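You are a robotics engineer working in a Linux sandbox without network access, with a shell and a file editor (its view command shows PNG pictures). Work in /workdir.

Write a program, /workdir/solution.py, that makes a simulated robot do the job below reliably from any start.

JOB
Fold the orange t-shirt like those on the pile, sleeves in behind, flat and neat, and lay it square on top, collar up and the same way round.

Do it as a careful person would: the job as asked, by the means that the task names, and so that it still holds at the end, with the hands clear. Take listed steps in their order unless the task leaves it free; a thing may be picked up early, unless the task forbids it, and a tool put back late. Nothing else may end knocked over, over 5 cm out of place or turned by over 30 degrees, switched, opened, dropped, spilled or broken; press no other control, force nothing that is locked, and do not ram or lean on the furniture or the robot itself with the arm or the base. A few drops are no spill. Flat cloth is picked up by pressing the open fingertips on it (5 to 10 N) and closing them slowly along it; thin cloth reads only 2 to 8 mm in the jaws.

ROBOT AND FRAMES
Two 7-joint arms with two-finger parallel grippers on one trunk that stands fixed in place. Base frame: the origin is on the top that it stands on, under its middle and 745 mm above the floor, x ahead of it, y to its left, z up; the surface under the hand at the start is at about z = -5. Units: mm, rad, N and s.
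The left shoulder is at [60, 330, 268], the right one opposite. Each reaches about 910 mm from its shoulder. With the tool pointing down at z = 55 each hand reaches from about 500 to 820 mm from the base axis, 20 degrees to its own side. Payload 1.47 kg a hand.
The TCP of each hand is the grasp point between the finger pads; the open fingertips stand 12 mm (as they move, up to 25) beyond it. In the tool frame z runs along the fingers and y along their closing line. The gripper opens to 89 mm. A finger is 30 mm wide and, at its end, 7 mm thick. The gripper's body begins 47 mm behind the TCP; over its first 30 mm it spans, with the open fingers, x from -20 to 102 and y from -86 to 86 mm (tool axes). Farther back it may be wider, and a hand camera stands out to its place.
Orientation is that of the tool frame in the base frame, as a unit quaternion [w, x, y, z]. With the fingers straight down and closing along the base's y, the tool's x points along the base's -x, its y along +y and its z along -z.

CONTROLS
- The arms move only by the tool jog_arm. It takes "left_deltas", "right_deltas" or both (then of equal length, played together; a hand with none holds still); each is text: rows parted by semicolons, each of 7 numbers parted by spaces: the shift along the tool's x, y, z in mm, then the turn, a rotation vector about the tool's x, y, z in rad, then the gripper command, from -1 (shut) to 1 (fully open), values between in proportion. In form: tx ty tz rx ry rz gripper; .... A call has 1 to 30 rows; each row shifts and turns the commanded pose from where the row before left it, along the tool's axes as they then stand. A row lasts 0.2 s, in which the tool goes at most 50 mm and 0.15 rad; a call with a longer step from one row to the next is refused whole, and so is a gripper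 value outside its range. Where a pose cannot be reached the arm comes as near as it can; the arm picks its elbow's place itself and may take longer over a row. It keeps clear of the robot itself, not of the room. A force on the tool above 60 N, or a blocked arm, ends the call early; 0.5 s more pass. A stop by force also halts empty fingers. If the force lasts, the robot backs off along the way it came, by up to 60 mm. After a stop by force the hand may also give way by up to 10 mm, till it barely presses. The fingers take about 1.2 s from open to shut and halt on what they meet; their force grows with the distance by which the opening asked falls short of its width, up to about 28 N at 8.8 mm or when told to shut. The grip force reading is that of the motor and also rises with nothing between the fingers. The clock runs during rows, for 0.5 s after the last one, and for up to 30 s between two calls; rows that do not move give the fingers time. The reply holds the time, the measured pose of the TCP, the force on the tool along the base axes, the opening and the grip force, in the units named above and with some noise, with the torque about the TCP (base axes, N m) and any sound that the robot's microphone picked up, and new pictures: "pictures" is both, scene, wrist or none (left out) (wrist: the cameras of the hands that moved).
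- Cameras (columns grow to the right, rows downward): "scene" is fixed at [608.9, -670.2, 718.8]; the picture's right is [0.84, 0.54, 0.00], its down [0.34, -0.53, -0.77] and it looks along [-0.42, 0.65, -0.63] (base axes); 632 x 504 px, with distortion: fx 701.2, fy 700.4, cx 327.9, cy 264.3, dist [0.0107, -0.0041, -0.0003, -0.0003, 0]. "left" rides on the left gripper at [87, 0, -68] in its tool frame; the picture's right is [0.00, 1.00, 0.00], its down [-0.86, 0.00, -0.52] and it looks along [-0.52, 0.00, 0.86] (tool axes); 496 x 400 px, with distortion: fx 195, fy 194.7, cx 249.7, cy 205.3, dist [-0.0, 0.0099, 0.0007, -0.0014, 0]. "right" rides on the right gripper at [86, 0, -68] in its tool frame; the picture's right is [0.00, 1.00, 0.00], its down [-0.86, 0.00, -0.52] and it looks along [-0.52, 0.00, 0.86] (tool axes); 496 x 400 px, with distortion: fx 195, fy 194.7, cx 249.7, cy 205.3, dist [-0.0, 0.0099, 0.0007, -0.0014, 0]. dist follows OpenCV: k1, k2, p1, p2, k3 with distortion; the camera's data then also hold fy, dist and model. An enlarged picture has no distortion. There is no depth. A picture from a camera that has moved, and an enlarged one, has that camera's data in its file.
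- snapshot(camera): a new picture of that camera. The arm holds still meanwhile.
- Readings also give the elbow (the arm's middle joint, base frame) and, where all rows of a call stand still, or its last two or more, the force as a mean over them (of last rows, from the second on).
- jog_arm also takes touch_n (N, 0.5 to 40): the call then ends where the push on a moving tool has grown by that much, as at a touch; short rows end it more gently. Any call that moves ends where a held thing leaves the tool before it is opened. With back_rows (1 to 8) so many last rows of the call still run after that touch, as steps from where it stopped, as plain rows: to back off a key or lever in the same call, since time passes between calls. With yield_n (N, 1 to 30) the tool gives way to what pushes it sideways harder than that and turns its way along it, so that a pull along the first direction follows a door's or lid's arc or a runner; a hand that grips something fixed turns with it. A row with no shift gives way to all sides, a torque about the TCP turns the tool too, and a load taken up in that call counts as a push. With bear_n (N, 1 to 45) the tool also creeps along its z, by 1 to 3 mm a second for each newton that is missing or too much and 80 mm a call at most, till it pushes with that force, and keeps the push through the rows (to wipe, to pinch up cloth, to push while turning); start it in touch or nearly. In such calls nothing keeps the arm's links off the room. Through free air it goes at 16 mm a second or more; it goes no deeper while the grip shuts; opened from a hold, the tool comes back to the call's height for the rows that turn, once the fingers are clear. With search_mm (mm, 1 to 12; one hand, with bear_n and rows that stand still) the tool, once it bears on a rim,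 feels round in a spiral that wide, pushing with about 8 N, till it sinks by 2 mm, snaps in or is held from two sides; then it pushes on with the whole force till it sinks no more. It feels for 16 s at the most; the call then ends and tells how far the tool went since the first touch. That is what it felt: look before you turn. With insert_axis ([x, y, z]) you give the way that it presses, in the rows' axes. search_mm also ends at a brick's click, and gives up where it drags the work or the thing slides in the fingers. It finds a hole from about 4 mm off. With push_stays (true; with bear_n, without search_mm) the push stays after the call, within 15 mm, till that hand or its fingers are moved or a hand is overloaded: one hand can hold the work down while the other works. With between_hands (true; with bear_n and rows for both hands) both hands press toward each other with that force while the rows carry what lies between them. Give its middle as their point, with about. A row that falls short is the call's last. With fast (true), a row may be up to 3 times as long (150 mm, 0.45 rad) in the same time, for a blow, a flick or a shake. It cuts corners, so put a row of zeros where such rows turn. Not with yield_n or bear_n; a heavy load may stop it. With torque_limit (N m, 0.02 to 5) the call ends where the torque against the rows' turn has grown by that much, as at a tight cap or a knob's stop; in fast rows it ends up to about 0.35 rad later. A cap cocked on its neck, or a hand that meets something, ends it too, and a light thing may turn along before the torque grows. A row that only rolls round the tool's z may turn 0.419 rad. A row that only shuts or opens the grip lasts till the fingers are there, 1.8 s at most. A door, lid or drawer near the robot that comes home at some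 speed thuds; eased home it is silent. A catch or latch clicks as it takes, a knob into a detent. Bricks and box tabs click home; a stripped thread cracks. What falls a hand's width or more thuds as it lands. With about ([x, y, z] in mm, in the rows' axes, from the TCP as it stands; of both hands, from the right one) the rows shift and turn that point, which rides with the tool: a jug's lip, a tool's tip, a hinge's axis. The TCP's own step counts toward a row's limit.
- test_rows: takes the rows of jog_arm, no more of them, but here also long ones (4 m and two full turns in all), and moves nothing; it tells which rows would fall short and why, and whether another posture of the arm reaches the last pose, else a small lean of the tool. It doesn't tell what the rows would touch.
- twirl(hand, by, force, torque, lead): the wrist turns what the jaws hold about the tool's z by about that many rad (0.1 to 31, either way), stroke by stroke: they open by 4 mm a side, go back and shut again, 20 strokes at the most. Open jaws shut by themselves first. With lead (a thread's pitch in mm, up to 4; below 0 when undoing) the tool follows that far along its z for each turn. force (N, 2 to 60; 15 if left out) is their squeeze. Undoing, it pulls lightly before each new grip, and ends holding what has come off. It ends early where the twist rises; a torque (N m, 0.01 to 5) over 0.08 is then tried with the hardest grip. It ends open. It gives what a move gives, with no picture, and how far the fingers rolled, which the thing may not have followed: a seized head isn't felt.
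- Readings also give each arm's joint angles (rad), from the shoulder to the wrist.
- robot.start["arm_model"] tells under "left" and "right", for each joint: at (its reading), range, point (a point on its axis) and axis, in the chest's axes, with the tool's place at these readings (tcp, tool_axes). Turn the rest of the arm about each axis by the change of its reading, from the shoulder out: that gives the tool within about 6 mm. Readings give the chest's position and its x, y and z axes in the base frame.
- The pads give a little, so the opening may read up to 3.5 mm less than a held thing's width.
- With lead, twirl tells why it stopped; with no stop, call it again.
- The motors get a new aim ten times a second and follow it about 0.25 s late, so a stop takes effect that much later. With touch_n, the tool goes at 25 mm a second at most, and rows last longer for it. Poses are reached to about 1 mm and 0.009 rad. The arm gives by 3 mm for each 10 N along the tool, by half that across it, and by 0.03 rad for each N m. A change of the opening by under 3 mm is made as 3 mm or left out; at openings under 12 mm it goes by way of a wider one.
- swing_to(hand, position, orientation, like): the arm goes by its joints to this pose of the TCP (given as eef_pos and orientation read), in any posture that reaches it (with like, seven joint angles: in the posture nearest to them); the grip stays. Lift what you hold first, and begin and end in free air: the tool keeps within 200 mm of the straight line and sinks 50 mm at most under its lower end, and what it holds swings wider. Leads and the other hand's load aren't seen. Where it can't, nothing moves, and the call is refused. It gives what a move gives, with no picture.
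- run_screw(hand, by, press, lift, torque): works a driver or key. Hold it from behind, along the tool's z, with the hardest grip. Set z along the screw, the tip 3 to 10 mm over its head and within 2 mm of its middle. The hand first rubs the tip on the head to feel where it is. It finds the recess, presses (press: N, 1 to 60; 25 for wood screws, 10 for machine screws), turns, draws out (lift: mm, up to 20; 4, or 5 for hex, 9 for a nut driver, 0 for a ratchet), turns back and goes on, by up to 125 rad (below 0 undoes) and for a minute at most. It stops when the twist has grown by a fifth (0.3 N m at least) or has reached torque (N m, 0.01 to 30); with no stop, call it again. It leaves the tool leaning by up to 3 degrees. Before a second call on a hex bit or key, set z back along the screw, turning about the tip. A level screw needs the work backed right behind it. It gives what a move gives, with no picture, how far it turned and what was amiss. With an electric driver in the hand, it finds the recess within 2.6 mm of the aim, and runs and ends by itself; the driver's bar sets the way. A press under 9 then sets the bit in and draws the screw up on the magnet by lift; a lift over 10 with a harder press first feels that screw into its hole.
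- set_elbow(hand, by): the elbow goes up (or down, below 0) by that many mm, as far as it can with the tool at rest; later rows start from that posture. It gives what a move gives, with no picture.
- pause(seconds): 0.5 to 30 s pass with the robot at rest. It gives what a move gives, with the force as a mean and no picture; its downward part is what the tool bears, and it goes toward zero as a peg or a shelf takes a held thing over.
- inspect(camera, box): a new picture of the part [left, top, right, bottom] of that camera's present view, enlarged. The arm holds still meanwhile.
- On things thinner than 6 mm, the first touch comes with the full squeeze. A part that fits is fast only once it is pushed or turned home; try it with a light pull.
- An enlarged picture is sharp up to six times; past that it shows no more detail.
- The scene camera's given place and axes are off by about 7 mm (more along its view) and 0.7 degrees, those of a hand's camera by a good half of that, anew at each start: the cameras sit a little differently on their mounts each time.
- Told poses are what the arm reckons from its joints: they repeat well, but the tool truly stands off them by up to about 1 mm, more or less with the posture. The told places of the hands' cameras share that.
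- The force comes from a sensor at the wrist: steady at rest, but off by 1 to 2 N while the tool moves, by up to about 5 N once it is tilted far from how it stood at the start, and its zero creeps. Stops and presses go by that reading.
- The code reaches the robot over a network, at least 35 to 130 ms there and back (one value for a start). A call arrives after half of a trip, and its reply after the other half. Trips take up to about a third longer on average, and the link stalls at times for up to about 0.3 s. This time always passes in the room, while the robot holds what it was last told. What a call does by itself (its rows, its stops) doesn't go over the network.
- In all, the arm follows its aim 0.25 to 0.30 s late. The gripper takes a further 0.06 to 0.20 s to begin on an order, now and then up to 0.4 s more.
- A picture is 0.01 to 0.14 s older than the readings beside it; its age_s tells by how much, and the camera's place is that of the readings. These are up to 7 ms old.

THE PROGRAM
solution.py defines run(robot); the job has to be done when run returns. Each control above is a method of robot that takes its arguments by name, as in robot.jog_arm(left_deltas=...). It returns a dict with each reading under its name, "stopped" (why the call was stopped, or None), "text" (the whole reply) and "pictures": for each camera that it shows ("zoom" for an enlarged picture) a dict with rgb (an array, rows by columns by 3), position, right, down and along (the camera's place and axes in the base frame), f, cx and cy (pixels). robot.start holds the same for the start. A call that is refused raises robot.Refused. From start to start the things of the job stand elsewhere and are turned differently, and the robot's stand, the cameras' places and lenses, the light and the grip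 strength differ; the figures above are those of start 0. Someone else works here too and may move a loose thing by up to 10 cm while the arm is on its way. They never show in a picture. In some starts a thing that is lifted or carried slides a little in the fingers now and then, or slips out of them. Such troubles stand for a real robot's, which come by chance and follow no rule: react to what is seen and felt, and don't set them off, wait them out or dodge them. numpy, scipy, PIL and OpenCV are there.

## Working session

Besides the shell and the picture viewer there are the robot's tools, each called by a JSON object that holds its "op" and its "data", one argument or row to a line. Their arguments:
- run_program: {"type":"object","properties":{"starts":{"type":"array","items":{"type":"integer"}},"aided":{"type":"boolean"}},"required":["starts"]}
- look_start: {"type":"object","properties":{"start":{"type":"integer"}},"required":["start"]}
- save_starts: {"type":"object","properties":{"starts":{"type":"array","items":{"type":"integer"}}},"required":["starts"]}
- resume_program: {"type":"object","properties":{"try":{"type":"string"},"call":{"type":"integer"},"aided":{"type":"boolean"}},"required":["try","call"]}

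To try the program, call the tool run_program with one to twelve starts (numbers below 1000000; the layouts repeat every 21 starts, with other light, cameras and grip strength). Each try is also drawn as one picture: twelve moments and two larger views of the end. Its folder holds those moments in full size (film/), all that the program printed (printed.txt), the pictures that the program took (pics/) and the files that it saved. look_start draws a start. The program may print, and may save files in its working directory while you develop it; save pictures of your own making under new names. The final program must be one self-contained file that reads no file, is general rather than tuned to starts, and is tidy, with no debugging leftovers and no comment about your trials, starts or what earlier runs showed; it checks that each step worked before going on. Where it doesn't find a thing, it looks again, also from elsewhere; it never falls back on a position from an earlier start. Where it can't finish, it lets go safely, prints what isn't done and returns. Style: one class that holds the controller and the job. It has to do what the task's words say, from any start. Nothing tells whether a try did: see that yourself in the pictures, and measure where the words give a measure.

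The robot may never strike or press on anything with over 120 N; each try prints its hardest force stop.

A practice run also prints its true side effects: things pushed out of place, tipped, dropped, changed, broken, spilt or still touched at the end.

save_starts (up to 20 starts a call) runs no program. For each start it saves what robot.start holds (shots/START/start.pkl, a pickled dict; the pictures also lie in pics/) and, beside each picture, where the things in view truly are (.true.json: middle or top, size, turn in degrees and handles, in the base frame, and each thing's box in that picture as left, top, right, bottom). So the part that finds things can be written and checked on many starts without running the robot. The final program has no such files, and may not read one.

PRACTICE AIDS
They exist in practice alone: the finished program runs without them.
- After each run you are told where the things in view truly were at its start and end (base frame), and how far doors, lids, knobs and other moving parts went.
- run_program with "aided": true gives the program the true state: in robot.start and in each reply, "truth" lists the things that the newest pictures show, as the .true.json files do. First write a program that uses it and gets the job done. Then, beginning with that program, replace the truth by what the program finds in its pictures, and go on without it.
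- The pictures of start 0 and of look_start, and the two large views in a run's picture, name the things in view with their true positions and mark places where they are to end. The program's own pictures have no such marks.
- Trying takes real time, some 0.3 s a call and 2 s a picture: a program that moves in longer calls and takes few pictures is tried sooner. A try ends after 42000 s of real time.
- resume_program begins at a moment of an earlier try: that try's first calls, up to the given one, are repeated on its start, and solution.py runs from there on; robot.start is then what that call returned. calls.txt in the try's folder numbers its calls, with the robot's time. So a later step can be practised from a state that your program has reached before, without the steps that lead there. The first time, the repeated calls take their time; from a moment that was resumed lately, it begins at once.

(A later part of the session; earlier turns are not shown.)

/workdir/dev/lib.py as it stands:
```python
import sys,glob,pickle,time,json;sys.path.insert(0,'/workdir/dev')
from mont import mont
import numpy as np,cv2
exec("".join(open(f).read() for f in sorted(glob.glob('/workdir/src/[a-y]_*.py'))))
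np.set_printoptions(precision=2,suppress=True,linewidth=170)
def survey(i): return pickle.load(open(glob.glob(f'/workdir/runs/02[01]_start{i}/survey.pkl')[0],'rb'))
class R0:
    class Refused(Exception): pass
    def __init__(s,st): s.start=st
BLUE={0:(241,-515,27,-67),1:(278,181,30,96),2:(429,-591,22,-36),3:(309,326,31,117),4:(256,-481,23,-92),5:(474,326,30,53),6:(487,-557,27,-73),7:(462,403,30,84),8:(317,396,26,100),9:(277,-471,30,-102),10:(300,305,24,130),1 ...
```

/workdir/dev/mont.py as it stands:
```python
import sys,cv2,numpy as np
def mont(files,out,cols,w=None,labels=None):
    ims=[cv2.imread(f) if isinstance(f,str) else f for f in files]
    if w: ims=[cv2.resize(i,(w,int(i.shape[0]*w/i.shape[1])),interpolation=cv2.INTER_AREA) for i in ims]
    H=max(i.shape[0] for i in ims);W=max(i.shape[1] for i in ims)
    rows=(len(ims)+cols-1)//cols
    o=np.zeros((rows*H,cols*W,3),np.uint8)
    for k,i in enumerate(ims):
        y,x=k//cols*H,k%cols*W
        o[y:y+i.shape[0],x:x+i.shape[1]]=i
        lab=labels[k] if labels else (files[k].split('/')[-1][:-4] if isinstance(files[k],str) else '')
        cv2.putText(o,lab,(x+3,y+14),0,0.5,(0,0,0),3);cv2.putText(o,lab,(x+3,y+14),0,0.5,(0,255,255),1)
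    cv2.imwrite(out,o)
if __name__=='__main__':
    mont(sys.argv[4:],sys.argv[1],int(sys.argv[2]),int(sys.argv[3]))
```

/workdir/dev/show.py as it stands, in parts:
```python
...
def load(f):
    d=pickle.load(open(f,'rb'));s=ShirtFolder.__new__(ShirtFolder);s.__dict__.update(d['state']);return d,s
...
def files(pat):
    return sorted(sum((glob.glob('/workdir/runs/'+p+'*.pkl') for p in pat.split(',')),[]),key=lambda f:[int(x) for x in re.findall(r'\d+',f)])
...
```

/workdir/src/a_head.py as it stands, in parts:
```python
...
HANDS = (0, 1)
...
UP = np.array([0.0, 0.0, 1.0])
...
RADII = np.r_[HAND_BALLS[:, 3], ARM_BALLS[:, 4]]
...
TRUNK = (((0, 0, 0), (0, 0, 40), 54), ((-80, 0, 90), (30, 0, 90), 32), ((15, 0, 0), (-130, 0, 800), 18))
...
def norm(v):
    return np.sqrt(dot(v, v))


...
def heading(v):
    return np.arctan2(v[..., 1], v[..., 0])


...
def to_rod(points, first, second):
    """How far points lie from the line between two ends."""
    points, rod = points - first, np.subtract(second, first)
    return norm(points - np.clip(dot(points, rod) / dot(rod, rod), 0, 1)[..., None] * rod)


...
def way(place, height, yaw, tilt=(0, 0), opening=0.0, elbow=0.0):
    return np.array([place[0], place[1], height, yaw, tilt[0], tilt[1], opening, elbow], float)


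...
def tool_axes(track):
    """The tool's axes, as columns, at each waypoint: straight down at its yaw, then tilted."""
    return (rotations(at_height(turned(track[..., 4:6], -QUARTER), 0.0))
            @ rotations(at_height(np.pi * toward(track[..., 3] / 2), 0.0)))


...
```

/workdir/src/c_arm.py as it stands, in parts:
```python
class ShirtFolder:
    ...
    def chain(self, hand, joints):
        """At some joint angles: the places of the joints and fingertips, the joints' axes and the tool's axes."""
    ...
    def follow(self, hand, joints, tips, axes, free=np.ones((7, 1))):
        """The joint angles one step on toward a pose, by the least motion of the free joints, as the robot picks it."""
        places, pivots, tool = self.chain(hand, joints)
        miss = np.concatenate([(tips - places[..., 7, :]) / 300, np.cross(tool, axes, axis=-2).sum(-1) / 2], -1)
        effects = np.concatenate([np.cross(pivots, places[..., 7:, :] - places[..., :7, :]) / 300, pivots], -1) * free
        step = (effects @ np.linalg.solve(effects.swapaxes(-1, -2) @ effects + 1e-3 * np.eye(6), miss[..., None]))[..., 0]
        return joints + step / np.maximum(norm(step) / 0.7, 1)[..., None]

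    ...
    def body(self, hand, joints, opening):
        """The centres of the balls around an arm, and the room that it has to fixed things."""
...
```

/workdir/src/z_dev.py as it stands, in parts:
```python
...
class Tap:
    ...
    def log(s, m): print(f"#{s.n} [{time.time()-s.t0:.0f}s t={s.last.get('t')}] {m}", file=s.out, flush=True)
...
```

```bash
cd /workdir && sed -n 81,95p runs/077_start249/log.txt | cut -c1-520; echo; sed -n 79,93p runs/077_start250/log.txt | cut -c1-320; sed -n 118p runs/077_start250/log.txt | cut -c1-700; ls dev; ls runs/077_start250
```

```text
#64 [2025s t=None] HOLD room=18 cost=7 0:[175.0, 56.0] yaw=-0.3 tilt=0.00,0.53 j3=1.3 1:[478.0, -56.0] yaw=-0.3 tilt=0.01,0.51 j3=-0.0
#65 [2026s t=269.0]   move<settle<approach<reach_for<reach_for  325 137 484 o=30.0 F=-0 0 -0 q=0.6 -0.5 0.0 1.8 -0.0 1.7 0.1 | 428 -174 520 o=23.6 F=0 0 0 q=0.5 -0.1 -0.1 1.2 -0.0 2.0 1.6
#66 [2029s t=271.8]   swing<swing<approach<reach_for<reach_for  175 56 114 o=30.0 F=-0 0 0 q=-0.1 -1.1 1.2 2.7 1.1 1.3 0.1 | 428 -174 520 o=23.6 F=0 0 0 q=0.5 -0.1 -0.1 1.2 -0.0 2.0 1.6
#67 [2031s t=273.9]   swing<swing<approach<reach_for<reach_for  175 56 114 o=30.0 F=0 0 0 q=-0.1 -1.1 1.2 2.7 1.1 1.3 0.1 | 478 -56 115 o=23.6 F=0 0 0 q=0.6 0.2 -0.0 2.1 0.0 0.8 0.8
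#68 [2031s t=274.9]   move<settle<approach<reach_for<reach_for  175 56 115 o=30.0 F=0 0 0 q=-0.1 -1.1 1.2 2.7 1.1 1.3 0.1 | 479 -56 115 o=29.6 F=0 0 0 q=0.6 0.2 -0.0 2.1 0.0 0.8 0.8
#69 [2039s t=276.4]   move<take_hold<fold_once  174 57 18 o=30.0 F=0 0 2 q=-0.2 -1.1 1.6 2.7 1.4 1.1 -0.0 | 478 -55 19 o=29.6 F=-0 0 4 q=0.6 0.4 -0.0 2.1 0.0 0.6 0.8
#70 [2111s t=279.0]   move<take_hold<fold_once  179 70 17 o=2.8 F=-1 -1 8 q=-0.2 -1.1 1.6 2.8 1.4 1.1 -0.1 | 483 -42 19 o=6.8 F=-1 -2 9 q=0.6 0.5 -0.0 2.1 0.0 0.6 0.8
#71 [2139s t=280.4]   move<fold_once  179 72 18 o=2.8 F=0 -0 1 q=-0.2 -1.1 1.6 2.8 1.4 1.1 -0.1 | 480 -42 21 o=4.0 F=0 0 2 q=0.6 0.5 -0.0 2.1 0.0 0.6 0.8 SHORT ["(row 1: the arm would meet the robot's body; short by 3.0 mm and 0.0 rad)"]
#71 [2139s t=280.4] TROUBLE fold_once: a move fell short
#72 [2153s t=281.2]   move<try_move<let_go  178 71 24 o=2.8 F=0 0 -0 q=-0.2 -1.1 1.6 2.8 1.4 1.1 -0.1 | 482 -42 23 o=4.0 F=-0 0 0 q=0.6 0.5 -0.0 2.1 0.0 0.6 0.8
#73 [2169s t=282.6]   move<try_move<let_go  178 71 23 o=39.6 F=0 0 0 q=-0.2 -1.1 1.6 2.8 1.4 1.1 -0.1 | 481 -41 23 o=40.0 F=0 -0 0 q=0.6 0.5 -0.0 2.1 0.0 0.6 0.8
#74 [2178s t=284.0]   move<try_move<let_go  178 71 156 o=39.6 F=-0 0 -0 q=-0.0 -1.2 1.0 2.7 0.9 1.4 0.0 | 482 -42 155 o=40.0 F=0 0 -0 q=0.6 0.2 -0.0 2.0 0.0 0.9 0.8
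#75 [2182s t=286.9]   swing<swing<approach<look<look  323 134 485 o=39.6 F=-0 0 -0 q=0.6 -0.5 0.0 1.8 -0.0 1.7 0.1 | 482 -42 156 o=40.0 F=0 0 0 q=0.6 0.2 -0.0 2.0 0.0 0.9 0.8
#76 [2183s t=288.6]   swing<swing<approach<look<look  323 134 485 o=39.6 F=-0 0 -0 q=0.6 -0.5 0.0 1.8 -0.0 1.7 0.1 | 482 -42 434 o=40.0 F=0 0 -0 q=0.6 0.2 -0.0 1.2 0.0 1.7 0.9
#77 [2185s t=290.5]   move<settle<approach<look<look  323 134 485 o=88.8 F=-0 0 -0 q=0.6 -0.5 0.0 1.8 -0.0 1.7 0.1 | 482 -42 435 o=40.0 F=0 0 0 q=0.6 0.2 -0.0 1.2 0.0 1.7 0.9

#61 [1996s t=None] HOLD room=16 cost=12 0:[157.0, 80.0] yaw=-0.4 tilt=0.07,0.57 j3=0.1 1:[474.0, 48.0] yaw=-0.4 tilt=0.02,0.57 j3=1.3
#62 [1998s t=298.4]   move<settle<approach<reach_for<reach_for  138 129 580 o=25.5 F=0 1 0 q=1.2 -0.5 0.0 1.4 0.0 2.2 -0.7 | 267 -230 488 o=30.0 F=0 -0 0 q=0.1 -0.7 0.0 1.9 0.3 1.9 -1.4
#63 [2001s t=303.1]   swing<swing<approach<reach_for<reach_for  138 129 580 o=25.5 F=0 1 0 q=1.2 -0.5 0.0 1.4 0.0 2.2 -0.7 | 475 48 120 o=30.0 F=1 -1 -0 q=-0.2 0.8 1.2 1.8 -0.8 1.1 1.6
#64 [2003s t=305.6]   swing<swing<approach<reach_for<reach_for  158 79 119 o=25.5 F=0 1 0 q=1.1 -0.5 0.1 2.8 0.1 0.9 0.7 | 474 48 120 o=30.0 F=0 -0 -0 q=-0.2 0.8 1.2 1.8 -0.8 1.1 1.6
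#65 [2004s t=306.6]   move<settle<approach<reach_for<reach_for  158 79 120 o=29.5 F=0 1 0 q=1.1 -0.5 0.1 2.8 0.1 0.9 0.7 | 474 48 120 o=30.0 F=0 -0 -0 q=-0.2 0.8 1.2 1.8 -0.8 1.1 1.6
#66 [2007s t=308.0]   move<take_hold<fold_once  158 78 24 o=29.5 F=0 1 3 q=1.1 -0.1 0.1 2.9 0.1 0.4 0.7 | 473 48 23 o=30.0 F=0 -1 2 q=-0.1 1.0 1.0 1.8 -1.0 1.0 1.7
#67 [2041s t=310.6]   move<take_hold<fold_once  153 66 23 o=2.5 F=1 2 6 q=1.1 -0.1 0.2 2.9 0.1 0.4 0.7 | 468 35 22 o=2.5 F=0 -1 7 q=-0.2 0.9 1.1 1.9 -1.0 1.0 1.7
#68 [2148s t=316.0]   move<fold_once  110 -33 128 o=24.5 F=-0 0 -0 q=1.2 0.2 0.3 2.1 -0.2 1.4 1.3 | 357 -234 127 o=24.5 F=0 -0 -0 q=-2.1 1.3 1.8 2.9 -1.0 0.8 1.1
#68 [2148s t=316.0] TROUBLE fold_and_stack: there is no free way for the arms
#69 [2150s t=317.9]   move<try_move<let_go  110 -33 128 o=39.5 F=0 1 -0 q=1.2 0.2 0.3 2.0 -0.2 1.4 1.3 | 356 -234 128 o=40.5 F=0 -0 0 q=-2.1 1.3 1.8 2.9 -1.0 0.8 1.1
#70 [2150s t=318.7]   move<try_move<let_go  110 -33 158 o=39.5 F=-0 1 0 q=1.2 0.2 0.4 2.0 -0.2 1.5 1.3 | 357 -234 158 o=40.5 F=0 -0 0 q=-2.1 1.3 1.9 2.9 -0.9 0.9 1.1
#70 [2175s t=318.7] SITE folding_site cost=405 [ 325.93 -383.06    1.78] 24s
#71 [2190s t=343.2]   swing<swing<approach<look<look  233 202 581 o=39.5 F=-0 1 0 q=0.6 -0.5 0.0 1.4 0.0 2.2 1.0 | 357 -233 157 o=40.5 F=0 -1 -0 q=-2.1 1.3 1.9 2.9 -0.9 0.9 1.1
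#72 [2192s t=346.8]   swing<swing<approach<look<look  233 202 581 o=39.5 F=0 1 0 q=0.6 -0.5 0.0 1.4 0.0 2.2 1.0 | 361 -221 440 o=40.5 F=0 -0 0 q=-1.0 -0.8 0.7 1.8 0.5 1.9 0.1
#72 [2192s t=346.8] POSTURE off by 0.30 wanted [-1.2 -0.9  1.   1.9  0.7  1.8  0. ]
#91 [2839s t=460.0]   move<free_hem  418 -196 92 o=2.0 F=-0 1 -0 q=0.8 0.7 0.3 1.5 -0.3 1.0 -2.2 | 43 -84 108 o=4.5 F=-0 0 -0 q=0.6 -1.1 1.0 2.9 1.1 1.3 1.0 SHORT ["(row 28: the arm would meet the robot's body; short by 15.0 mm and 0.017 rad)"]
__pycache__
balls.py
base.py
berth.py
build.sh
coll.py
core.py
dr.sh
dry.py
ed.py
exp.py
exp024.py
exp040.py
exp052.py
exp054.py
exp055.py
exp060.py
exp066.py
exp076.py
fd.py
fin.py
fitballs.py
land.py
lib.py
m.png
m2.png
meas.py
mock.py
mont.py
nullfit.py
own.py
pics.py
pile.py
pileseq.py
pk.py
pl.sh
plan.py
probe.py
pv.py
res.py
rows.py
seq.py
show.py
slv.py
strip.py
surv.py
two.py
two2.py
two3.py
view.py
why.py
01_see_pile.pkl
02_see_pile.pkl
03_spread.pkl
04_trail_out.pkl
05_free_hem.pkl
06_turn_over.pkl
07_spread.pkl
08_trail_out.pkl
09_spread.pkl
10_trail_out.pkl
11_free_hem.pkl
12_free_hem.pkl
13_free_hem.pkl
14_free_hem.pkl
15_turn_over.pkl
16_trail_out.pkl
17_free_hem.pkl
18_free_hem.pkl
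calls.txt
film
film.png
log.txt
pics
printed.txt
solution.py
```

```bash
cd /workdir && python3 dev/seq.py '077_start249/' 7 280 && cat dev/seq.py | head -50
```

```text
"""sequence of looks with the true corners and the pinches that followed"""
import sys;sys.path.insert(0,'/workdir/dev')
from show import *
F=[f for f in files(sys.argv[1]) if 'pile' not in f and 'packet' not in f];size=int(sys.argv[3]);ims=[]
for f in F:
    im,px,d,s=top(f,size,320)
    for t in d['truth'] or []:
        if t['name'].startswith('orange'):
            for p,c in zip(px(np.array(t['own_corners']+[t['neck']])[:,:2]),[(255,0,0)]*2+[(0,200,0)]*2+[(255,255,255)]): cv2.circle(im,tuple(map(int,p)),3,c,-1)
    log=open(f.rsplit('/',1)[0]+'/log.txt').read().split('LOOK '+f.rsplit('/',1)[1][:-4])[1].split('LOOK')[0]
    for h,x,y in re.findall(r'(\d):\[(-?[\d.]+), (-?[\d.]+)\]',log): cv2.circle(im,tuple(map(int,px([[float(x),float(y)]])[0])),8,(0,0,255),1)
    if 'TROUBLE' in log: cv2.putText(im,log.split('TROUBLE')[1].split(':',1)[1][:32].split('\n')[0],(0,size-12),0,.42,(0,0,0),1)
    ims.append(im)
mont(ims,'/workdir/dev/m.png',int(sys.argv[2]),labels=[label(f) for f in F])
```

View /workdir/dev/m.png

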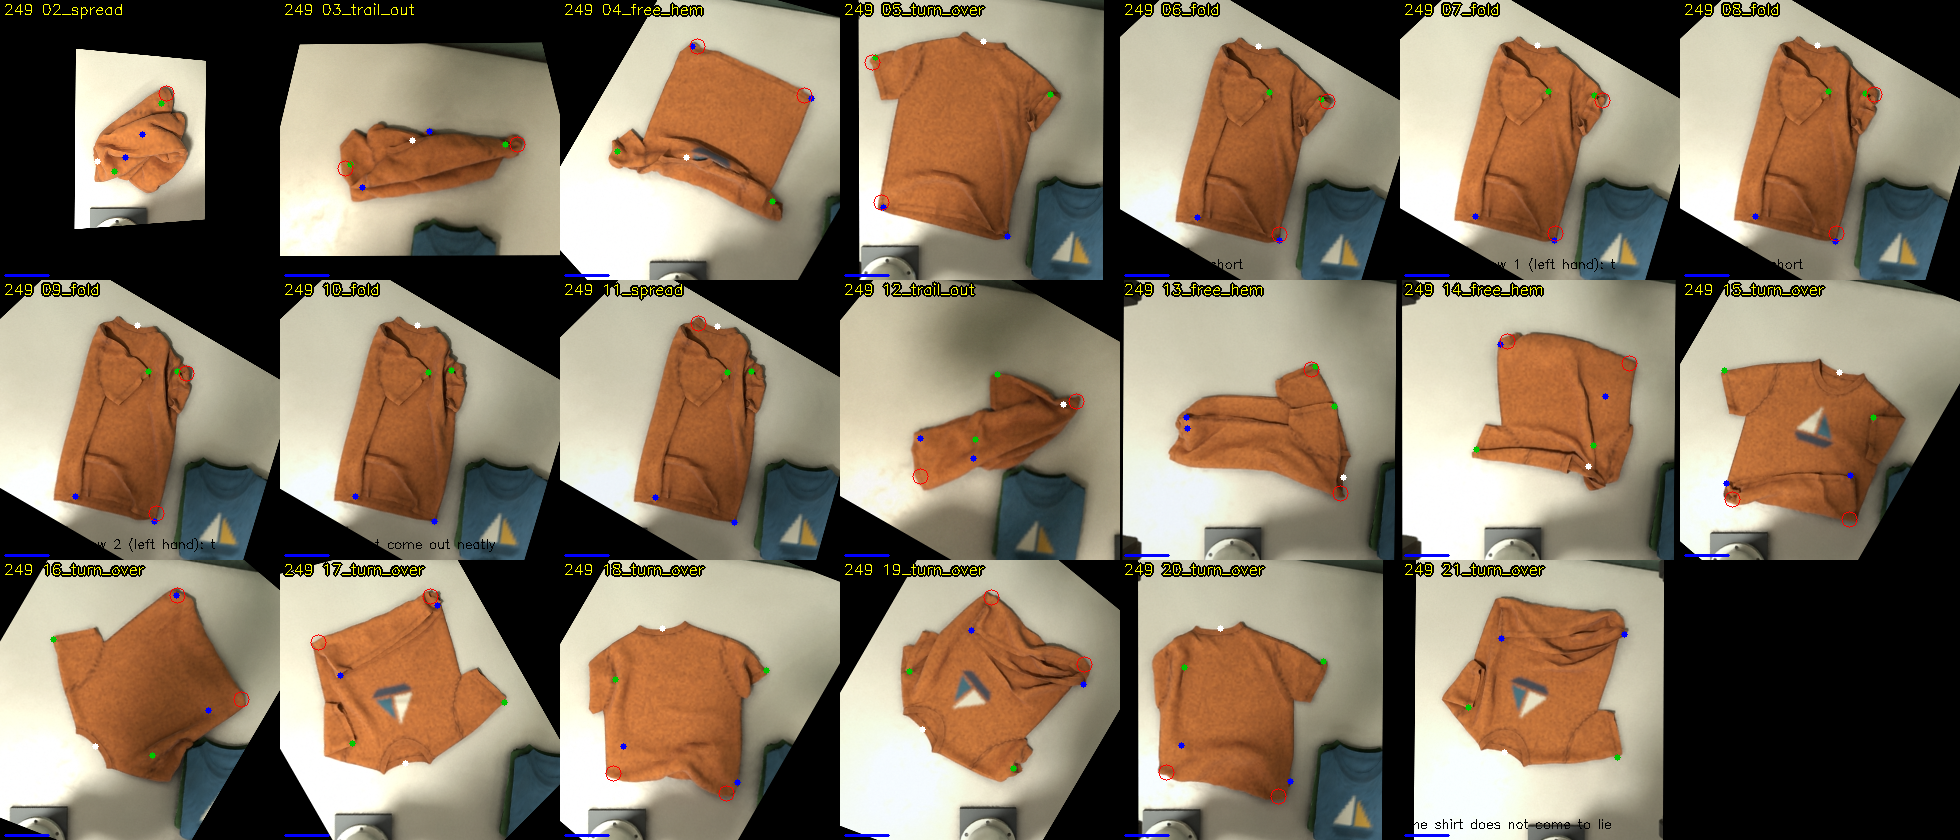

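```bash
cd /workdir && grep -l "robot's body" runs/*/log.txt | head -30; grep -h "robot's body" runs/0[5-7]*/log.txt | grep -v TROUBLE | cut -c1-420 | head -40; cat dev/show.py | head -50; cat dev/core.py | head -30
```

```text
runs/009_start16/log.txt
runs/009_start21/log.txt
runs/009_start25/log.txt
runs/009_start30/log.txt
runs/009_start4/log.txt
runs/009_start46/log.txt
runs/009_start51/log.txt
runs/009_start58/log.txt
runs/013_start0/log.txt
runs/014_start0/log.txt
runs/024_start4/log.txt
runs/063_start183/log.txt
runs/077_start249/log.txt
runs/077_start250/log.txt
#50 [1951s t=238.8]   move<take_hold<turn_over  238 168 52 o=29.6 F=0 0 0 q=0.9 -0.5 -0.2 3.1 -0.2 0.5 1.8 | 66 -43 69 o=29.6 F=0 -0 0 q=1.7 -0.4 -0.3 3.1 -0.1 0.3 0.3 SHORT ["(row 3: the arm would meet the robot's body; short by 18.0 mm and 0.0 rad)"]
#83 [2580s t=371.3]   move<take_hold<turn_over  201 142 28 o=30.0 F=0 0 1 q=1.0 -0.3 -0.1 3.1 -0.3 0.4 -0.7 | 32 -80 32 o=30.0 F=1 -0 -0 q=1.7 -0.3 0.0 3.0 -0.0 0.4 0.7 SHORT ["(row 4: the arm would meet the robot's body; short by 5.0 mm and 0.0 rad)"]
#71 [2139s t=280.4]   move<fold_once  179 72 18 o=2.8 F=0 -0 1 q=-0.2 -1.1 1.6 2.8 1.4 1.1 -0.1 | 480 -42 21 o=4.0 F=0 0 2 q=0.6 0.5 -0.0 2.1 0.0 0.6 0.8 SHORT ["(row 1: the arm would meet the robot's body; short by 3.0 mm and 0.0 rad)"]
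#84 [2265s t=302.4]   move<fold_once STOP stopped in row 1 (left hand): the arm was blocked (arm near the robot's body); the commanded pose is now the measured one 177 73 18 o=2.8 F=-0 0 2 q=-0.2 -1.0 1.6 2.8 1.4 1.1 0.0 | 483 -33 20 o=3.2 F=-0 -0 4 q=0.9 0.5 -0.3 2.1 0.2 0.6 0.7
#85 [2283s t=303.4]   move<try_move<let_go STOP stopped in row 1 (left hand): the arm was blocked (arm near the robot's body); the commanded pose is now the measured one 177 73 18 o=2.8 F=0 0 1 q=-0.2 -1.1 1.6 2.8 1.4 1.1 -0.0 | 483 -34 20 o=3.2 F=-0 -0 3 q=0.9 0.5 -0.3 2.1 0.2 0.6 0.7
#97 [2375s t=324.6]   move<fold_once  176 70 18 o=2.8 F=0 0 2 q=-0.2 -1.2 1.6 2.8 1.5 1.2 -0.1 | 494 -16 20 o=3.6 F=-0 -0 2 q=0.8 0.5 -0.2 2.0 0.1 0.7 0.8 SHORT ["(row 1: the arm would meet the robot's body; short by 5.0 mm and 0.0 rad)"]
#98 [2399s t=325.7]   move<try_move<let_go STOP stopped in row 1 (left hand): the arm was blocked (arm near the robot's body); the commanded pose is now the measured one 176 71 18 o=2.8 F=0 0 1 q=-0.2 -1.3 1.6 2.8 1.5 1.3 -0.1 | 494 -16 21 o=3.6 F=-0 -0 2 q=0.8 0.5 -0.2 2.0 0.1 0.7 0.8
#100 [2439s t=328.1]   move<try_move<let_go STOP stopped in row 1 (left hand): the arm was blocked (arm near the robot's body); the commanded pose is now the measured one 176 71 18 o=39.6 F=0 -0 0 q=-0.2 -1.3 1.6 2.8 1.5 1.3 -0.1 | 494 -16 21 o=39.2 F=0 -0 0 q=0.8 0.5 -0.2 2.0 0.1 0.7 0.8
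#111 [2531s t=348.6]   move<fold_once STOP stopped in row 2 (left hand): the arm was blocked (arm near the robot's body); the commanded pose is now the measured one 177 72 18 o=2.4 F=0 0 2 q=-0.2 -1.1 1.6 2.8 1.4 1.1 -0.0 | 500 3 20 o=4.0 F=-0 -1 4 q=0.7 0.6 -0.0 1.9 0.0 0.7 0.9 SHORT ["(row 1: the arm would meet the robot's body; short by 4.0 mm and 0.0 rad)"]
#91 [2839s t=460.0]   move<free_hem  418 -196 92 o=2.0 F=-0 1 -0 q=0.8 0.7 0.3 1.5 -0.3 1.0 -2.2 | 43 -84 108 o=4.5 F=-0 0 -0 q=0.6 -1.1 1.0 2.9 1.1 1.3 1.0 SHORT ["(row 28: the arm would meet the robot's body; short by 15.0 mm and 0.017 rad)"]
"""python3 dev/show.py 'glob' cols size : top-down views of saved looks"""
import sys;sys.path.insert(0,'/workdir/dev')
from lib import *
import re
def load(f):
    d=pickle.load(open(f,'rb'));s=ShirtFolder.__new__(ShirtFolder);s.__dict__.update(d['state']);return d,s
def top(f,size=380,half=None,ang=0,centre=None,height=None):
    d,s=load(f);pl=d['places'];c=(pl.min(0)+pl.max(0))/2 if centre is None else centre
    half=half or np.abs(pl-c).max()+40
    ax=np.linspace(half,-half,size);P=c+turned(mesh(ax,ax),ang)
    cam=camera_of(d['pic'],s.mount[d['hand']])
    px=pixels_of(d['pic'],(at_height(P,s.table_z+(d['height'] if height is None else height))-cam[0])@cam[1].T).astype(np.float32)
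    im=cv2.remap(np.ascontiguousarray(d['pic']['rgb'][...,::-1]),px,None,cv2.INTER_LINEAR)
    def topx(p): return ((half-turned(np.asarray(p,float)-c,-ang))[:,::-1]*(size-1)/2/half).round().astype(np.int32)
    cv2.line(im,(5,size-5),(5+int(100*size/2/half),size-5),(255,0,0),2)
    return im,topx,d,s
def files(pat):
    return sorted(sum((glob.glob('/workdir/runs/'+p+'*.pkl') for p in pat.split(',')),[]),key=lambda f:[int(x) for x in re.findall(r'\d+',f)])
def label(f): return re.sub(r'.*start(\d+)/(.*).pkl',r'\1 \2',f)
if __name__=='__main__':
    F=files(sys.argv[1]);size=int(sys.argv[3]);half=float(sys.argv[4]) if len(sys.argv)>4 else None
    mont([top(f,size,half)[0] for f in F],'/workdir/dev/m.png',int(sys.argv[2]),labels=[label(f) for f in F])
import time, pickle, os
import numpy as np, cv2
from scipy.spatial.transform import Rotation
from base import Kin, balls, gap, project, ortho, truth, tstr, quat, wrap
HANDS=("left","right")
SIDE={"left":1,"right":-1}
OTHER={"left":"right","right":"left"}
def tilt_matrix(t):
    return cv2.Rodrigues(np.array([t[1],-t[0],0.0]))[0]
def tool(yaw,tilt=(0,0)):
    c,s=np.cos(yaw),np.sin(yaw)
    return tilt_matrix(tilt)@np.array([[c,s,0],[s,-c,0],[0,0,-1.]])
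def unit(v): v=np.asarray(v,float); return v/max(np.linalg.norm(v),1e-9)
def ang(v): return float(np.arctan2(v[1],v[0]))
def dirv(a): return np.array([np.cos(a),np.sin(a)])
def W(p=None,z=None,yaw=None,tilt=None,grip=None):
    """waypoint as x y z yaw tiltx tilty opening; nan keeps"""
    w=np.full(7,np.nan)
    if p is not None: w[:len(p)]=p
    if z is not None: w[2]=z
    if yaw is not None: w[3]=yaw
    if tilt is not None: w[4:6]=tilt
    if grip is not None: w[6]=grip
    return w
class Abort(Exception): pass
class Core:
    def __init__(s,robot):
        s.r=robot; s.last=robot.start; s.t0=time.time(); s.out=open("log.txt","w")
        st=robot.start if "arm_model" in robot.start else pickle.load(open('/workdir/shots/0/start.pkl','rb'))
        s.kin={h:Kin(st["arm_model"][h],np.array(st["chest position"])) for h in HANDS}
```

View /workdir/runs/077_start249/film.png

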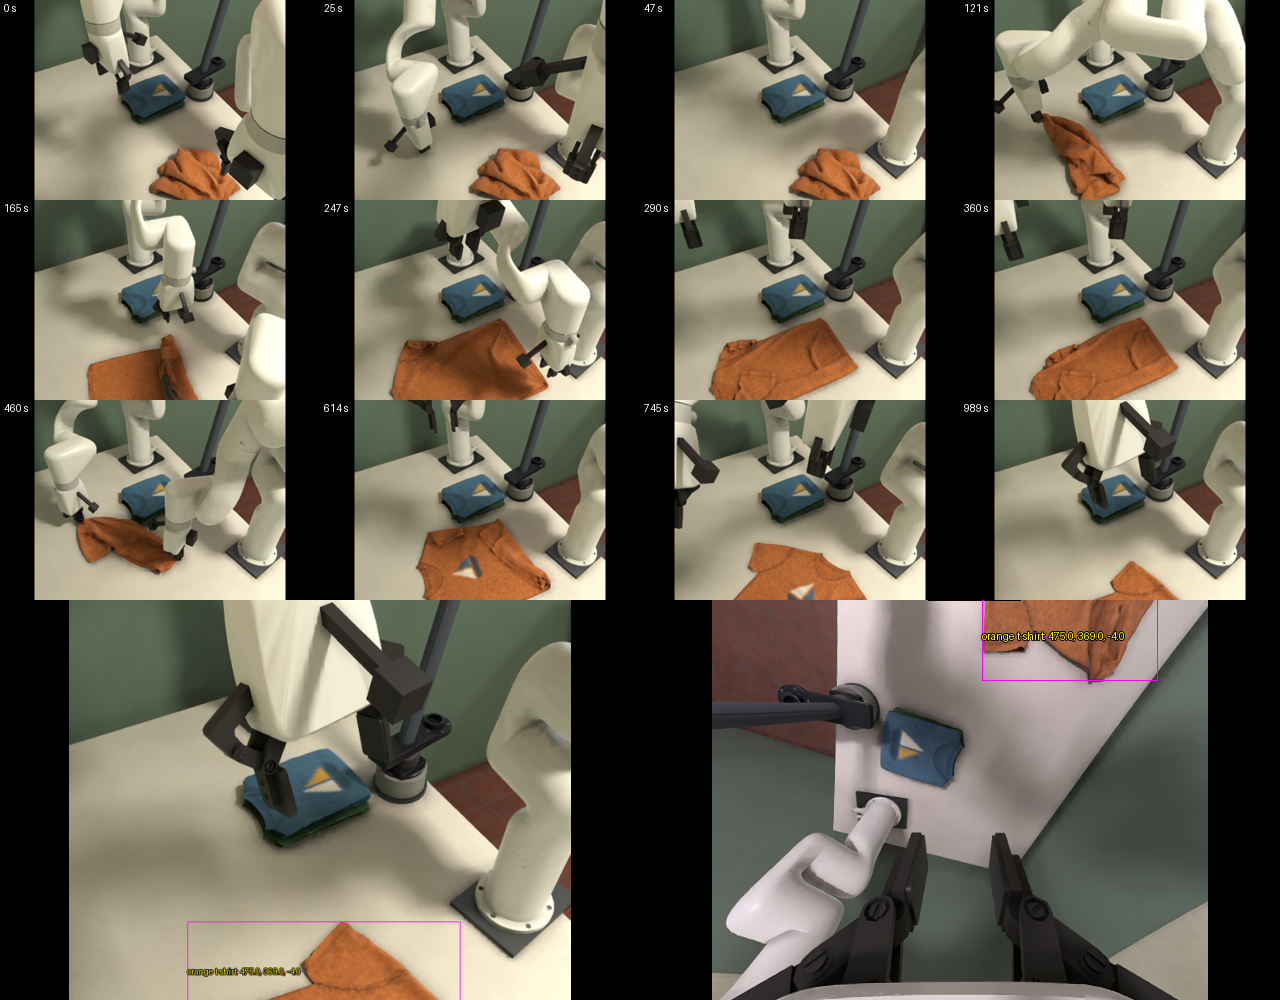

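```bash
cd /workdir && cat dev/lib.py; cat dev/probe.py | head -40; cat > /tmp/g.py <<'E'
import sys;sys.path.insert(0,'/workdir/dev')
from show import *
np.set_printoptions(linewidth=200,suppress=True,precision=0)
d,s=load(files('077_start249/06')[0])
def gaps(s,hand,q,tip=None,o=3):
    q=np.array(q,float)
    if tip is not None:
        pl,_,tool=s.chain(hand,q)
        ax=tool_axes(way((0,0),0,heading(tool[:,0])))
        for _ in range(5): q=s.follow(hand,q,np.array(tip)-25*UP,ax)
    c,r=s.body(hand,q,o)
    print('q',np.round(q,2).tolist(),'room',round(r))
    for nm,(a,b,rad) in zip(('foot','brk','mast'),TRUNK):
        g=to_rod(c,a,b)-rad-RADII; i=g.argmin(); print('  ',nm,i,round(g[i]),c[i])
    own=s.shoulder[hand]; g=(to_rod(c,own*(1-UP),own)-75-RADII)[:18]; i=g.argmin(); print('   own',i,round(g[i]),c[i])
gaps(s,0,[-0.2,-1.1,1.6,2.8,1.4,1.1,-0.1],[179,72,18])
gaps(s,0,[-0.2,-1.3,1.6,2.8,1.5,1.3,-0.1],[176,71,18])
gaps(s,0,[-0.2,-1.1,1.6,2.7,1.4,1.1,-0.0],[174,57,18])
gaps(s,1,[0.6,-1.1,1.0,2.9,1.1,1.3,1.0])
gaps(s,1,[1.7,-0.4,-0.3,3.1,-0.1,0.3,0.3],[66,-43,69],30)
gaps(s,1,[1.7,-0.3,0.0,3.0,-0.0,0.4,0.7],[32,-80,32],30)
E
python3 /tmp/g.py; grep -h "robot's body" runs/0[0-2]*/log.txt | cut -c1-330 | head -30
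```

```text
import sys,glob,pickle,time,json;sys.path.insert(0,'/workdir/dev')
from mont import mont
import numpy as np,cv2
exec("".join(open(f).read() for f in sorted(glob.glob('/workdir/src/[a-y]_*.py'))))
np.set_printoptions(precision=2,suppress=True,linewidth=170)
def survey(i): return pickle.load(open(glob.glob(f'/workdir/runs/02[01]_start{i}/survey.pkl')[0],'rb'))
class R0:
    class Refused(Exception): pass
    def __init__(s,st): s.start=st
BLUE={0:(241,-515,27,-67),1:(278,181,30,96),2:(429,-591,22,-36),3:(309,326,31,117),4:(256,-481,23,-92),5:(474,326,30,53),6:(487,-557,27,-73),7:(462,403,30,84),8:(317,396,26,100),9:(277,-471,30,-102),10:(300,305,24,130),11:(349,539,29,96),12:(238,121,28,92),13:(351,439,22,99),14:(394,403,24,75),15:(443,-270,31,-24),16:(62,-570,25,-103),17:(369,-346,23,-97),18:(178,-85,22,-98),19:(286,157,27,116)}
import sys;sys.path.insert(0,'/workdir/dev')
from lib import *
import re,collections
exec(open('/workdir/dev/why.py').read())
A=[];Bd=[]
for f in glob.glob('runs/061_start*/probe.pkl'):
    d=pickle.load(open(f,'rb'));s=ShirtFolder(R0(d['start']))
    for o in d['out']:
        m=re.search(r'\(row (\d+): ([a-z\' ]+); short by ([\d.]+)',o['text'])
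        if not m or 'meet' not in m.group(2): continue
        k=int(m.group(1));h=o['h'];q=o['q'][h];rows=o['rows']
        if k<2: continue
        for p,R,_ in rows[:k-1]: q=s.follow(h,q,p+TIP*R[:,2],R)
        p,R,_=rows[k-1];p=p+unit(rows[k-2][0]-p)*float(m.group(3))
        for _ in range(2): q=s.follow(h,q,p+TIP*R[:,2],R)
        Q=list(o['q']);Q[h]=q
        (A if 'other' in m.group(2) else Bd).append((h,Q))
pickle.dump((A,Bd),open('/tmp/probe.pkl','wb'))
G=collections.defaultdict(list)
for h,Q in A:
    T=[body_terms(s,g,Q[g],0.) for g in HANDS];c=[t[0] for t in T]
    g=norm(c[0][:,None]-c[1])-RADII[:,None]-RADII;k=tuple(sorted(map(int,np.unravel_index(g.argmin(),g.shape))))
    st=T[h][1][2]
    if st.min()<g.min(): G[(int(st.argmin()),99)].append(st.min())
    else: G[k].append(g.min())
for k in sorted(G): print(k,len(G[k]),np.percentile(G[k],[0,50,100]).round())
print(np.percentile(np.concatenate(list(G.values())),[0,10,25,50,75,90,95,100]))
G=collections.defaultdict(list)
for h,Q in Bd:
    g=np.array(body_terms(s,h,Q[h],0.)[1][1:]);k=tuple(map(int,np.unravel_index(g.argmin(),g.shape)));G[k].append(g.min())
for k in sorted(G): print(k,len(G[k]),np.percentile(G[k],[0,50,100]).round())
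q [-0.19, -1.09, 1.59, 2.78, 1.4, 1.12, -0.08] room 42
   foot 8 99 [145.  82. 103.]
   brk 8 85 [145.  82. 103.]
   mast 15 51 [-36. 119. 335.]
   own 14 56 [ 42. 145. 301.]
q [-0.18, -1.3, 1.59, 2.78, 1.48, 1.31, -0.05] room 41
   foot 8 95 [141.  80. 103.]
   brk 8 81 [141.  80. 103.]
   mast 15 50 [-50. 117. 306.]
   own 14 57 [ 32. 143. 286.]
q [-0.2, -1.09, 1.6, 2.74, 1.4, 1.11, -0.03] room 27
   foot 8 88 [139.  67. 103.]
   brk 8 72 [139.  67. 103.]
   mast 15 44 [-39. 111. 335.]
   own 14 66 [ 40. 135. 301.]
q [0.6, -1.1, 1.0, 2.9, 1.1, 1.3, 1.0] room -55
   foot 1 30 [ 32. -68. 107.]
   brk 1 22 [ 32. -68. 107.]
   mast 8 35 [ 12. -71. 202.]
   own 14 30 [  -7. -231.  379.]
q [1.71, -0.31, -0.18, 2.88, -0.1, 0.57, 0.42] room -6
   foot 1 -4 [ 50. -37.  64.]
   brk 3 -6 [ 24. -27. 126.]
   mast 3 5 [ 24. -27. 126.]
   own 14 79 [ 114. -161.  385.]
q [1.69, -0.27, -0.01, 3.02, -0.01, 0.4, 0.69] room -1
   foot 3 2 [ -5. -56.  89.]
   brk 6 4 [ 82.  -2. 112.]
   mast 3 19 [ -5. -56.  89.]
   own 14 40 [  86. -182.  354.]
[693s t=35.1] down own=[[503, -232, -4], [558, -328, -5], [422, -340, -5], [227, -268, 11]] neck=[409, -284, -3] open=0.27 top=49.0  L=228 270 41 o=0.0 F=[-0.5, 0.6, 0.1] R=242 -271 47 o=3.6 F=[0.1, -0.2, 0.0] ['left hand out of reach, approached as far as the arm can: row 15 (row 15: joint 4 at its end (1 is at the shoulder); s
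[729s t=36.5] flat own=[[414, 311, -3], [570, 372, -3], [542, 226, -4], [360, 171, 36]] neck=[375, 244, 14] open=0.3 top=112.0  L=316 271 66 o=88.8 F=[-0.4, -0.2, 0.4] R=271 -292 104 o=88.8 F=[-0.2, -0.2, 0.0] ["left hand out of reach, approached as far as the arm can: row 1 (row 1: the arm would meet the robot's body; short by 
[799s t=42.0] flat own=[[627, 195, 13], [572, 247, -6], [575, 271, -1], [397, 176, 12]] neck=[403, 288, 4] open=0.27 top=56.0  L=311 269 67 o=88.9 F=[0.1, -0.1, -0.2] R=264 -294 111 o=88.9 F=[0.1, -0.2, 0.0] ["left hand out of reach, approached as far as the arm can: row 1 (row 1: the arm would meet the robot's body; short by 40
[767s t=37.8] down own=[[408, 273, 0], [543, 342, 0], [676, 247, 2], [337, 261, 0]] neck=[509, 177, 1] open=0.32 top=100.0  L=327 272 69 o=2.4 F=[0.7, 0.4, 0.0] R=286 -272 57 o=0.0 F=[0.1, -0.2, 0.3] ["left hand out of reach, approached as far as the arm can: row 13 (row 13: the arm would meet the robot's body; short by 41.0 mm 
[659s t=36.1] down own=[[513, -239, 3], [574, -337, -6], [406, -325, -7], [244, -270, 11]] neck=[409, -299, -1] open=0.26 top=48.0  L=227 271 42 o=0.0 F=[0.3, 0.0, 0.1] R=244 -271 47 o=4.0 F=[0.1, 0.2, -0.1] ['left hand out of reach, approached as far as the arm can: row 15 (row 15: joint 4 at its end (1 is at the shoulder); sho
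[752s t=40.1] down own=[[536, 270, 50], [590, 134, 27], [481, 135, -5], [468, 364, -7]] neck=[574, 327, -5] open=0.33 top=58.0  L=366 271 112 o=0.0 F=[0.2, 0.5, 1.0] R=359 -271 104 o=0.0 F=[0.3, -0.7, 0.2] ["left hand out of reach, approached as far as the arm can: row 11 (row 11: the arm would meet the robot's body; short by 10
[700s t=34.2] down own=[[499, -214, 22], [497, -355, 0], [423, -259, 1], [264, -268, 27]] neck=[423, -220, 23] open=0.31 top=56.0  L=316 270 64 o=0.0 F=[-0.6, 0.1, 0.4] R=286 -270 58 o=5.3 F=[0.5, 0.2, -0.5] ["left hand out of reach, approached as far as the arm can: row 13 (row 13: the arm would meet the robot's body; short by 
[704s t=35.3] down own=[[516, -319, 30], [493, -257, -4], [463, -177, -3], [241, -266, 11]] neck=[455, -211, 40] open=0.27 top=71.0  L=280 270 57 o=0.0 F=[0.0, 0.6, -0.1] R=245 -272 46 o=3.7 F=[-0.1, -0.2, 0.0] ["left hand out of reach, approached as far as the arm can: row 14 (row 14: the arm would meet the robot's body; short 
[352s t=134.8] ABORT  L=320 291 227 o=88.8 F=0.1 -0.6 -0.1 R=470 -74 301 o=4.3 F=0.4 0.1 -0.5 ["(row 19: the arm would meet the robot's body; short by 11.0 mm and 0.07 rad)"]
[241s t=123.6] ABORT  L=357 209 224 o=88.8 F=0.4 -0.2 -0.2 R=470 -76 300 o=4.0 F=0.3 0.1 -0.3 ["(row 20: the arm would meet the robot's body; short by 8.0 mm and 0.035 rad)"]
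#0 [1s t=0.0] left hand would fall short: row 1 (row 1: the arm would meet the robot's body; short by 54.0 mm and 0.0 rad; no clear posture reaches the last pose from here; it does with the tool turned by [-0.524, 0.0, 0.0] rad about the base axes)
```

```bash
cd /workdir && cat dev/why.py; cat > /tmp/g2.py <<'E'
import sys;sys.path.insert(0,'/workdir/dev')
from show import *
np.set_printoptions(linewidth=200,suppress=True,precision=1)
d,s=load(files('077_start249/06')[0])
Q=[];bad=[]
for f in glob.glob('/workdir/runs/0[67]*/log.txt'):
    for l in open(f):
        m=re.findall(r'q=((?:-?[\d.]+ ?){7})',l)
        if len(m)==2:
            for h in HANDS: Q.append([h,*map(float,m[h].split())]); bad.append("robot's body" in l)
Q=np.array(Q);bad=np.array(bad);print(len(Q))
Q,i=np.unique(np.c_[Q,bad],axis=0,return_index=True);bad=Q[:,-1]>0
c,r=s.body(Q[:,0].astype(int),Q[:,1:8],np.zeros(len(Q)))
g=norm(c[:,9:16,None]-c[:,None,22:])-RADII[9:16,None]-RADII[22:]
gm=g.min((1,2))
sh=(norm(c[:,9:16]-s.shoulder[Q[:,0].astype(int)][:,None])-RADII[9:16]).min(1)
mast=(to_rod(c[:,12:],*TRUNK[2][:2])-18-RADII[12:]).min(1)
print('self');
for i in np.argsort(gm)[:25]: print(Q[i],round(gm[i]),np.unravel_index(g[i].argmin(),g[i].shape),round(sh[i]),round(mast[i]))
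print('mast')
for i in np.argsort(mast)[:22]: print(Q[i],round(gm[i]),round(sh[i]),round(mast[i]))
E
python3 /tmp/g2.py
```

```text
import textwrap
_src=open('/workdir/src/c_arm.py').read()
_b=textwrap.dedent(_src[_src.index("    def body("):_src.index("    def sweep(")])
_b=_b[:_b.index("    return centres,")].replace("def body","def body_terms")+"    return centres,[g-RADII for g in gaps],np.concatenate([200*np.minimum(joints-self.model_range[hand,:,0],self.model_range[hand,:,1]-joints)-16,60*joints[...,5:6]+9],-1)\n"
exec(_b)
def why(s,tr):
    hands=np.array(list(tr));job=np.stack(list(tr.values()),1);got={}
    def body(h,j,o): got['t']=body_terms(s,h,j,o);got['q']=j;return got['t'][0],np.full(j.shape[:-1],999.)
    s.body=body;_,lean=s.sweep(hands,job);del s.body;ln=norm(s.lean(hands,job)-job)
    c,gaps,lim=got['t'];T=len(c);o=[]
    for n,g in zip(['table','pile','own','other','foot','bracket','mast']+['wall']*len(s.walls)+['lim','lock','lean','edge'],gaps+[lim,np.where(lean<lim.min(-1)-.1,lean,99)[...,None],(35-35*(ln/(np.where(np.minimum.accumulate(job[...,6])>0,.17,.55)+.25*(len(job)<30)))**1.5)[...,None],(s.on_table(job[...,:2])+job[...,2])[...,None]]):
        for i,h in enumerate(hands):
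            t,b=np.unravel_index(g[:,i].argmin(),g[:,i].shape);o.append((g[:,i].min(),f"{'LR'[h]}:{n}{b}@{t}/{T}"))
    if len(hands)==2:
        g=norm(c[:,0,:,None]-c[:,1,None])-RADII[:,None]-RADII;k=np.unravel_index(g.argmin(),g.shape);o.append((g.min(),f"arms{k[1]}-{k[2]}@{k[0]}/{T}"))
        o.append((s.to_stands(np.linspace(job[:,0,:2],job[:,1,:2],7)).min()+25,'cloth'))
    return " ".join(f"{n}={v:.0f}" for v,n in sorted(o)[:4] if v<20)
13098
self
[ 0.  -0.2 -1.3  1.6  2.8  1.5  1.3 -0.1  1. ] -28 (np.int64(5), np.int64(0)) 125 51
[ 0.  -0.2 -1.2  1.6  2.8  1.5  1.2 -0.1  0. ] -28 (np.int64(5), np.int64(0)) 125 52
[ 0.  -0.2 -1.3  1.6  2.8  1.5  1.4 -0.   0. ] -28 (np.int64(5), np.int64(0)) 125 51
[ 0.  -0.2 -1.2  1.6  2.8  1.5  1.2 -0.   0. ] -28 (np.int64(5), np.int64(0)) 125 52
[ 0.  -0.2 -1.4  1.6  2.8  1.5  1.4 -0.   0. ] -28 (np.int64(5), np.int64(0)) 125 51
[ 0.  -0.2 -1.2  1.6  2.8  1.5  1.2 -0.1  1. ] -28 (np.int64(5), np.int64(0)) 125 52
[ 0.  -0.2 -1.3  1.6  2.8  1.5  1.3 -0.1  0. ] -28 (np.int64(5), np.int64(0)) 125 51
[ 0.  -0.2 -1.1  1.6  2.8  1.4  1.1 -0.   0. ] -27 (np.int64(5), np.int64(0)) 126 53
[ 0.  -0.2 -1.1  1.6  2.8  1.4  1.1 -0.1  0. ] -27 (np.int64(5), np.int64(0)) 126 53
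[ 0.  -0.2 -1.1  1.6  2.8  1.4  1.1 -0.1  1. ] -27 (np.int64(5), np.int64(0)) 126 53
[ 0.  -0.2 -1.1  1.6  2.8  1.4  1.1 -0.   1. ] -27 (np.int64(5), np.int64(0)) 126 53
[ 0.  -0.2 -1.   1.6  2.8  1.4  1.1  0.   0. ] -27 (np.int64(5), np.int64(0)) 126 56
[ 0.  -0.2 -1.   1.6  2.8  1.4  1.1  0.   1. ] -27 (np.int64(5), np.int64(0)) 126 56
[ 1.  -0.1 -0.8  1.5  2.8  1.4  0.9  1.1  0. ] -26 (np.int64(5), np.int64(0)) 126 72
[ 1.  -0.1 -0.8  1.5  2.8  1.4  1.   1.1  0. ] -26 (np.int64(5), np.int64(0)) 126 72
[ 1.  -0.7 -0.2  0.9  3.   1.3  0.3  0.   0. ] -25 (np.int64(5), np.int64(0)) 75 209
[ 1.  -0.1 -0.8  1.5  2.8  1.3  0.9  1.1  0. ] -25 (np.int64(5), np.int64(0)) 127 72
[ 1.  -0.6 -0.1  0.9  2.9  1.5  0.1  0.   0. ] -16 (np.int64(5), np.int64(0)) 99 211
[ 0.  -0.8 -0.7  0.9  3.   1.   1.2 -0.7  0. ] -15 (np.int64(5), np.int64(0)) 81 89
[ 1.   0.3 -0.4  1.   3.   0.4  0.7 -0.1  0. ] -15 (np.int64(6), np.int64(0)) 103 136
[ 1.   0.3 -0.4  1.   3.   0.4  0.6 -0.2  0. ] -15 (np.int64(6), np.int64(0)) 103 136
[ 1.  -2.1  1.3  1.8  2.9 -1.   0.8  1.1  0. ] -13 (np.int64(6), np.int64(0)) 154 323
[ 1.   0.6 -1.1  1.   2.9  1.1  1.3  1.   1. ] -12 (np.int64(5), np.int64(0)) 105 83
[ 0.  -0.6 -0.4  0.7  3.1  0.5  0.6  0.7  0. ] -10 (np.int64(6), np.int64(0)) 73 172
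[ 0.   0.5 -0.5  0.7  3.1  0.4  0.9  1.9  0. ] -10 (np.int64(6), np.int64(0)) 77 167
mast
[0.  0.9 0.  0.8 2.3 0.  0.7 0.8 0. ] 118 282 -4
[ 0.  -0.9 -1.2  0.8  3.   0.7  1.3  0.4  0. ] -1 91 5
[ 0.   1.   0.2  0.8  2.1 -0.3  1.1  1.2  0. ] 149 316 12
[1.  1.3 0.3 0.3 2.4 0.3 0.3 0.9 0. ] 135 257 13
[ 0.  -0.9 -1.1  0.8  3.   0.8  1.3  0.4  0. ] -1 87 16
[ 0.   1.   0.3  0.6  2.4 -0.3  0.5  1.   0. ] 115 264 16
[ 0.  -1.  -1.1  0.4  2.9  0.7  1.6 -0.9  0. ] 47 117 23
[1.  1.5 0.3 0.1 2.3 0.1 0.5 1.7 0. ] 164 282 24
[ 0.   1.1  0.4  0.5  2.3 -0.4  0.5  0.7  0. ] 137 282 25
[ 0.  -1.  -1.5 -0.8  3.  -0.7  1.7 -1.1  0. ] 104 124 26
[ 1.   1.6  0.1 -0.   2.3 -0.7  0.9  0.5  0. ] 171 282 28
[ 1.   0.9 -0.3  0.7  2.6 -0.3  1.   1.9  0. ] 75 227 30
[ 0.   1.9  0.7 -0.6  1.8  0.3  0.7 -2.   0. ] 265 360 30
[ 1.   1.4  0.   0.2  2.3 -0.6  0.9  0.7  0. ] 157 282 30
[ 1.   1.4  0.   0.2  2.3 -0.6  1.   0.7  0. ] 157 282 30
[ 1.   1.2  0.1  0.4  2.3 -0.6  1.   0.7  0. ] 144 282 31
[ 0.  -0.8 -1.2  0.5  3.   0.8  1.6 -0.6  0. ] 22 87 32
[ 0.  -0.9 -1.1  0.3  3.1  0.3  1.3 -0.4  0. ] 21 81 34
[ 0.   1.9  0.2 -0.4  2.5  0.1  0.5  1.5  0. ] 167 241 35
[ 1.   1.5 -0.2  0.1  2.3  0.   1.1  0.   0. ] 164 282 36
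[0.  1.6 0.4 0.  2.2 0.  0.5 0.7 0. ] 185 299 36
[0.  1.6 0.4 0.  2.2 0.  0.6 0.7 0. ] 185 299 36
```

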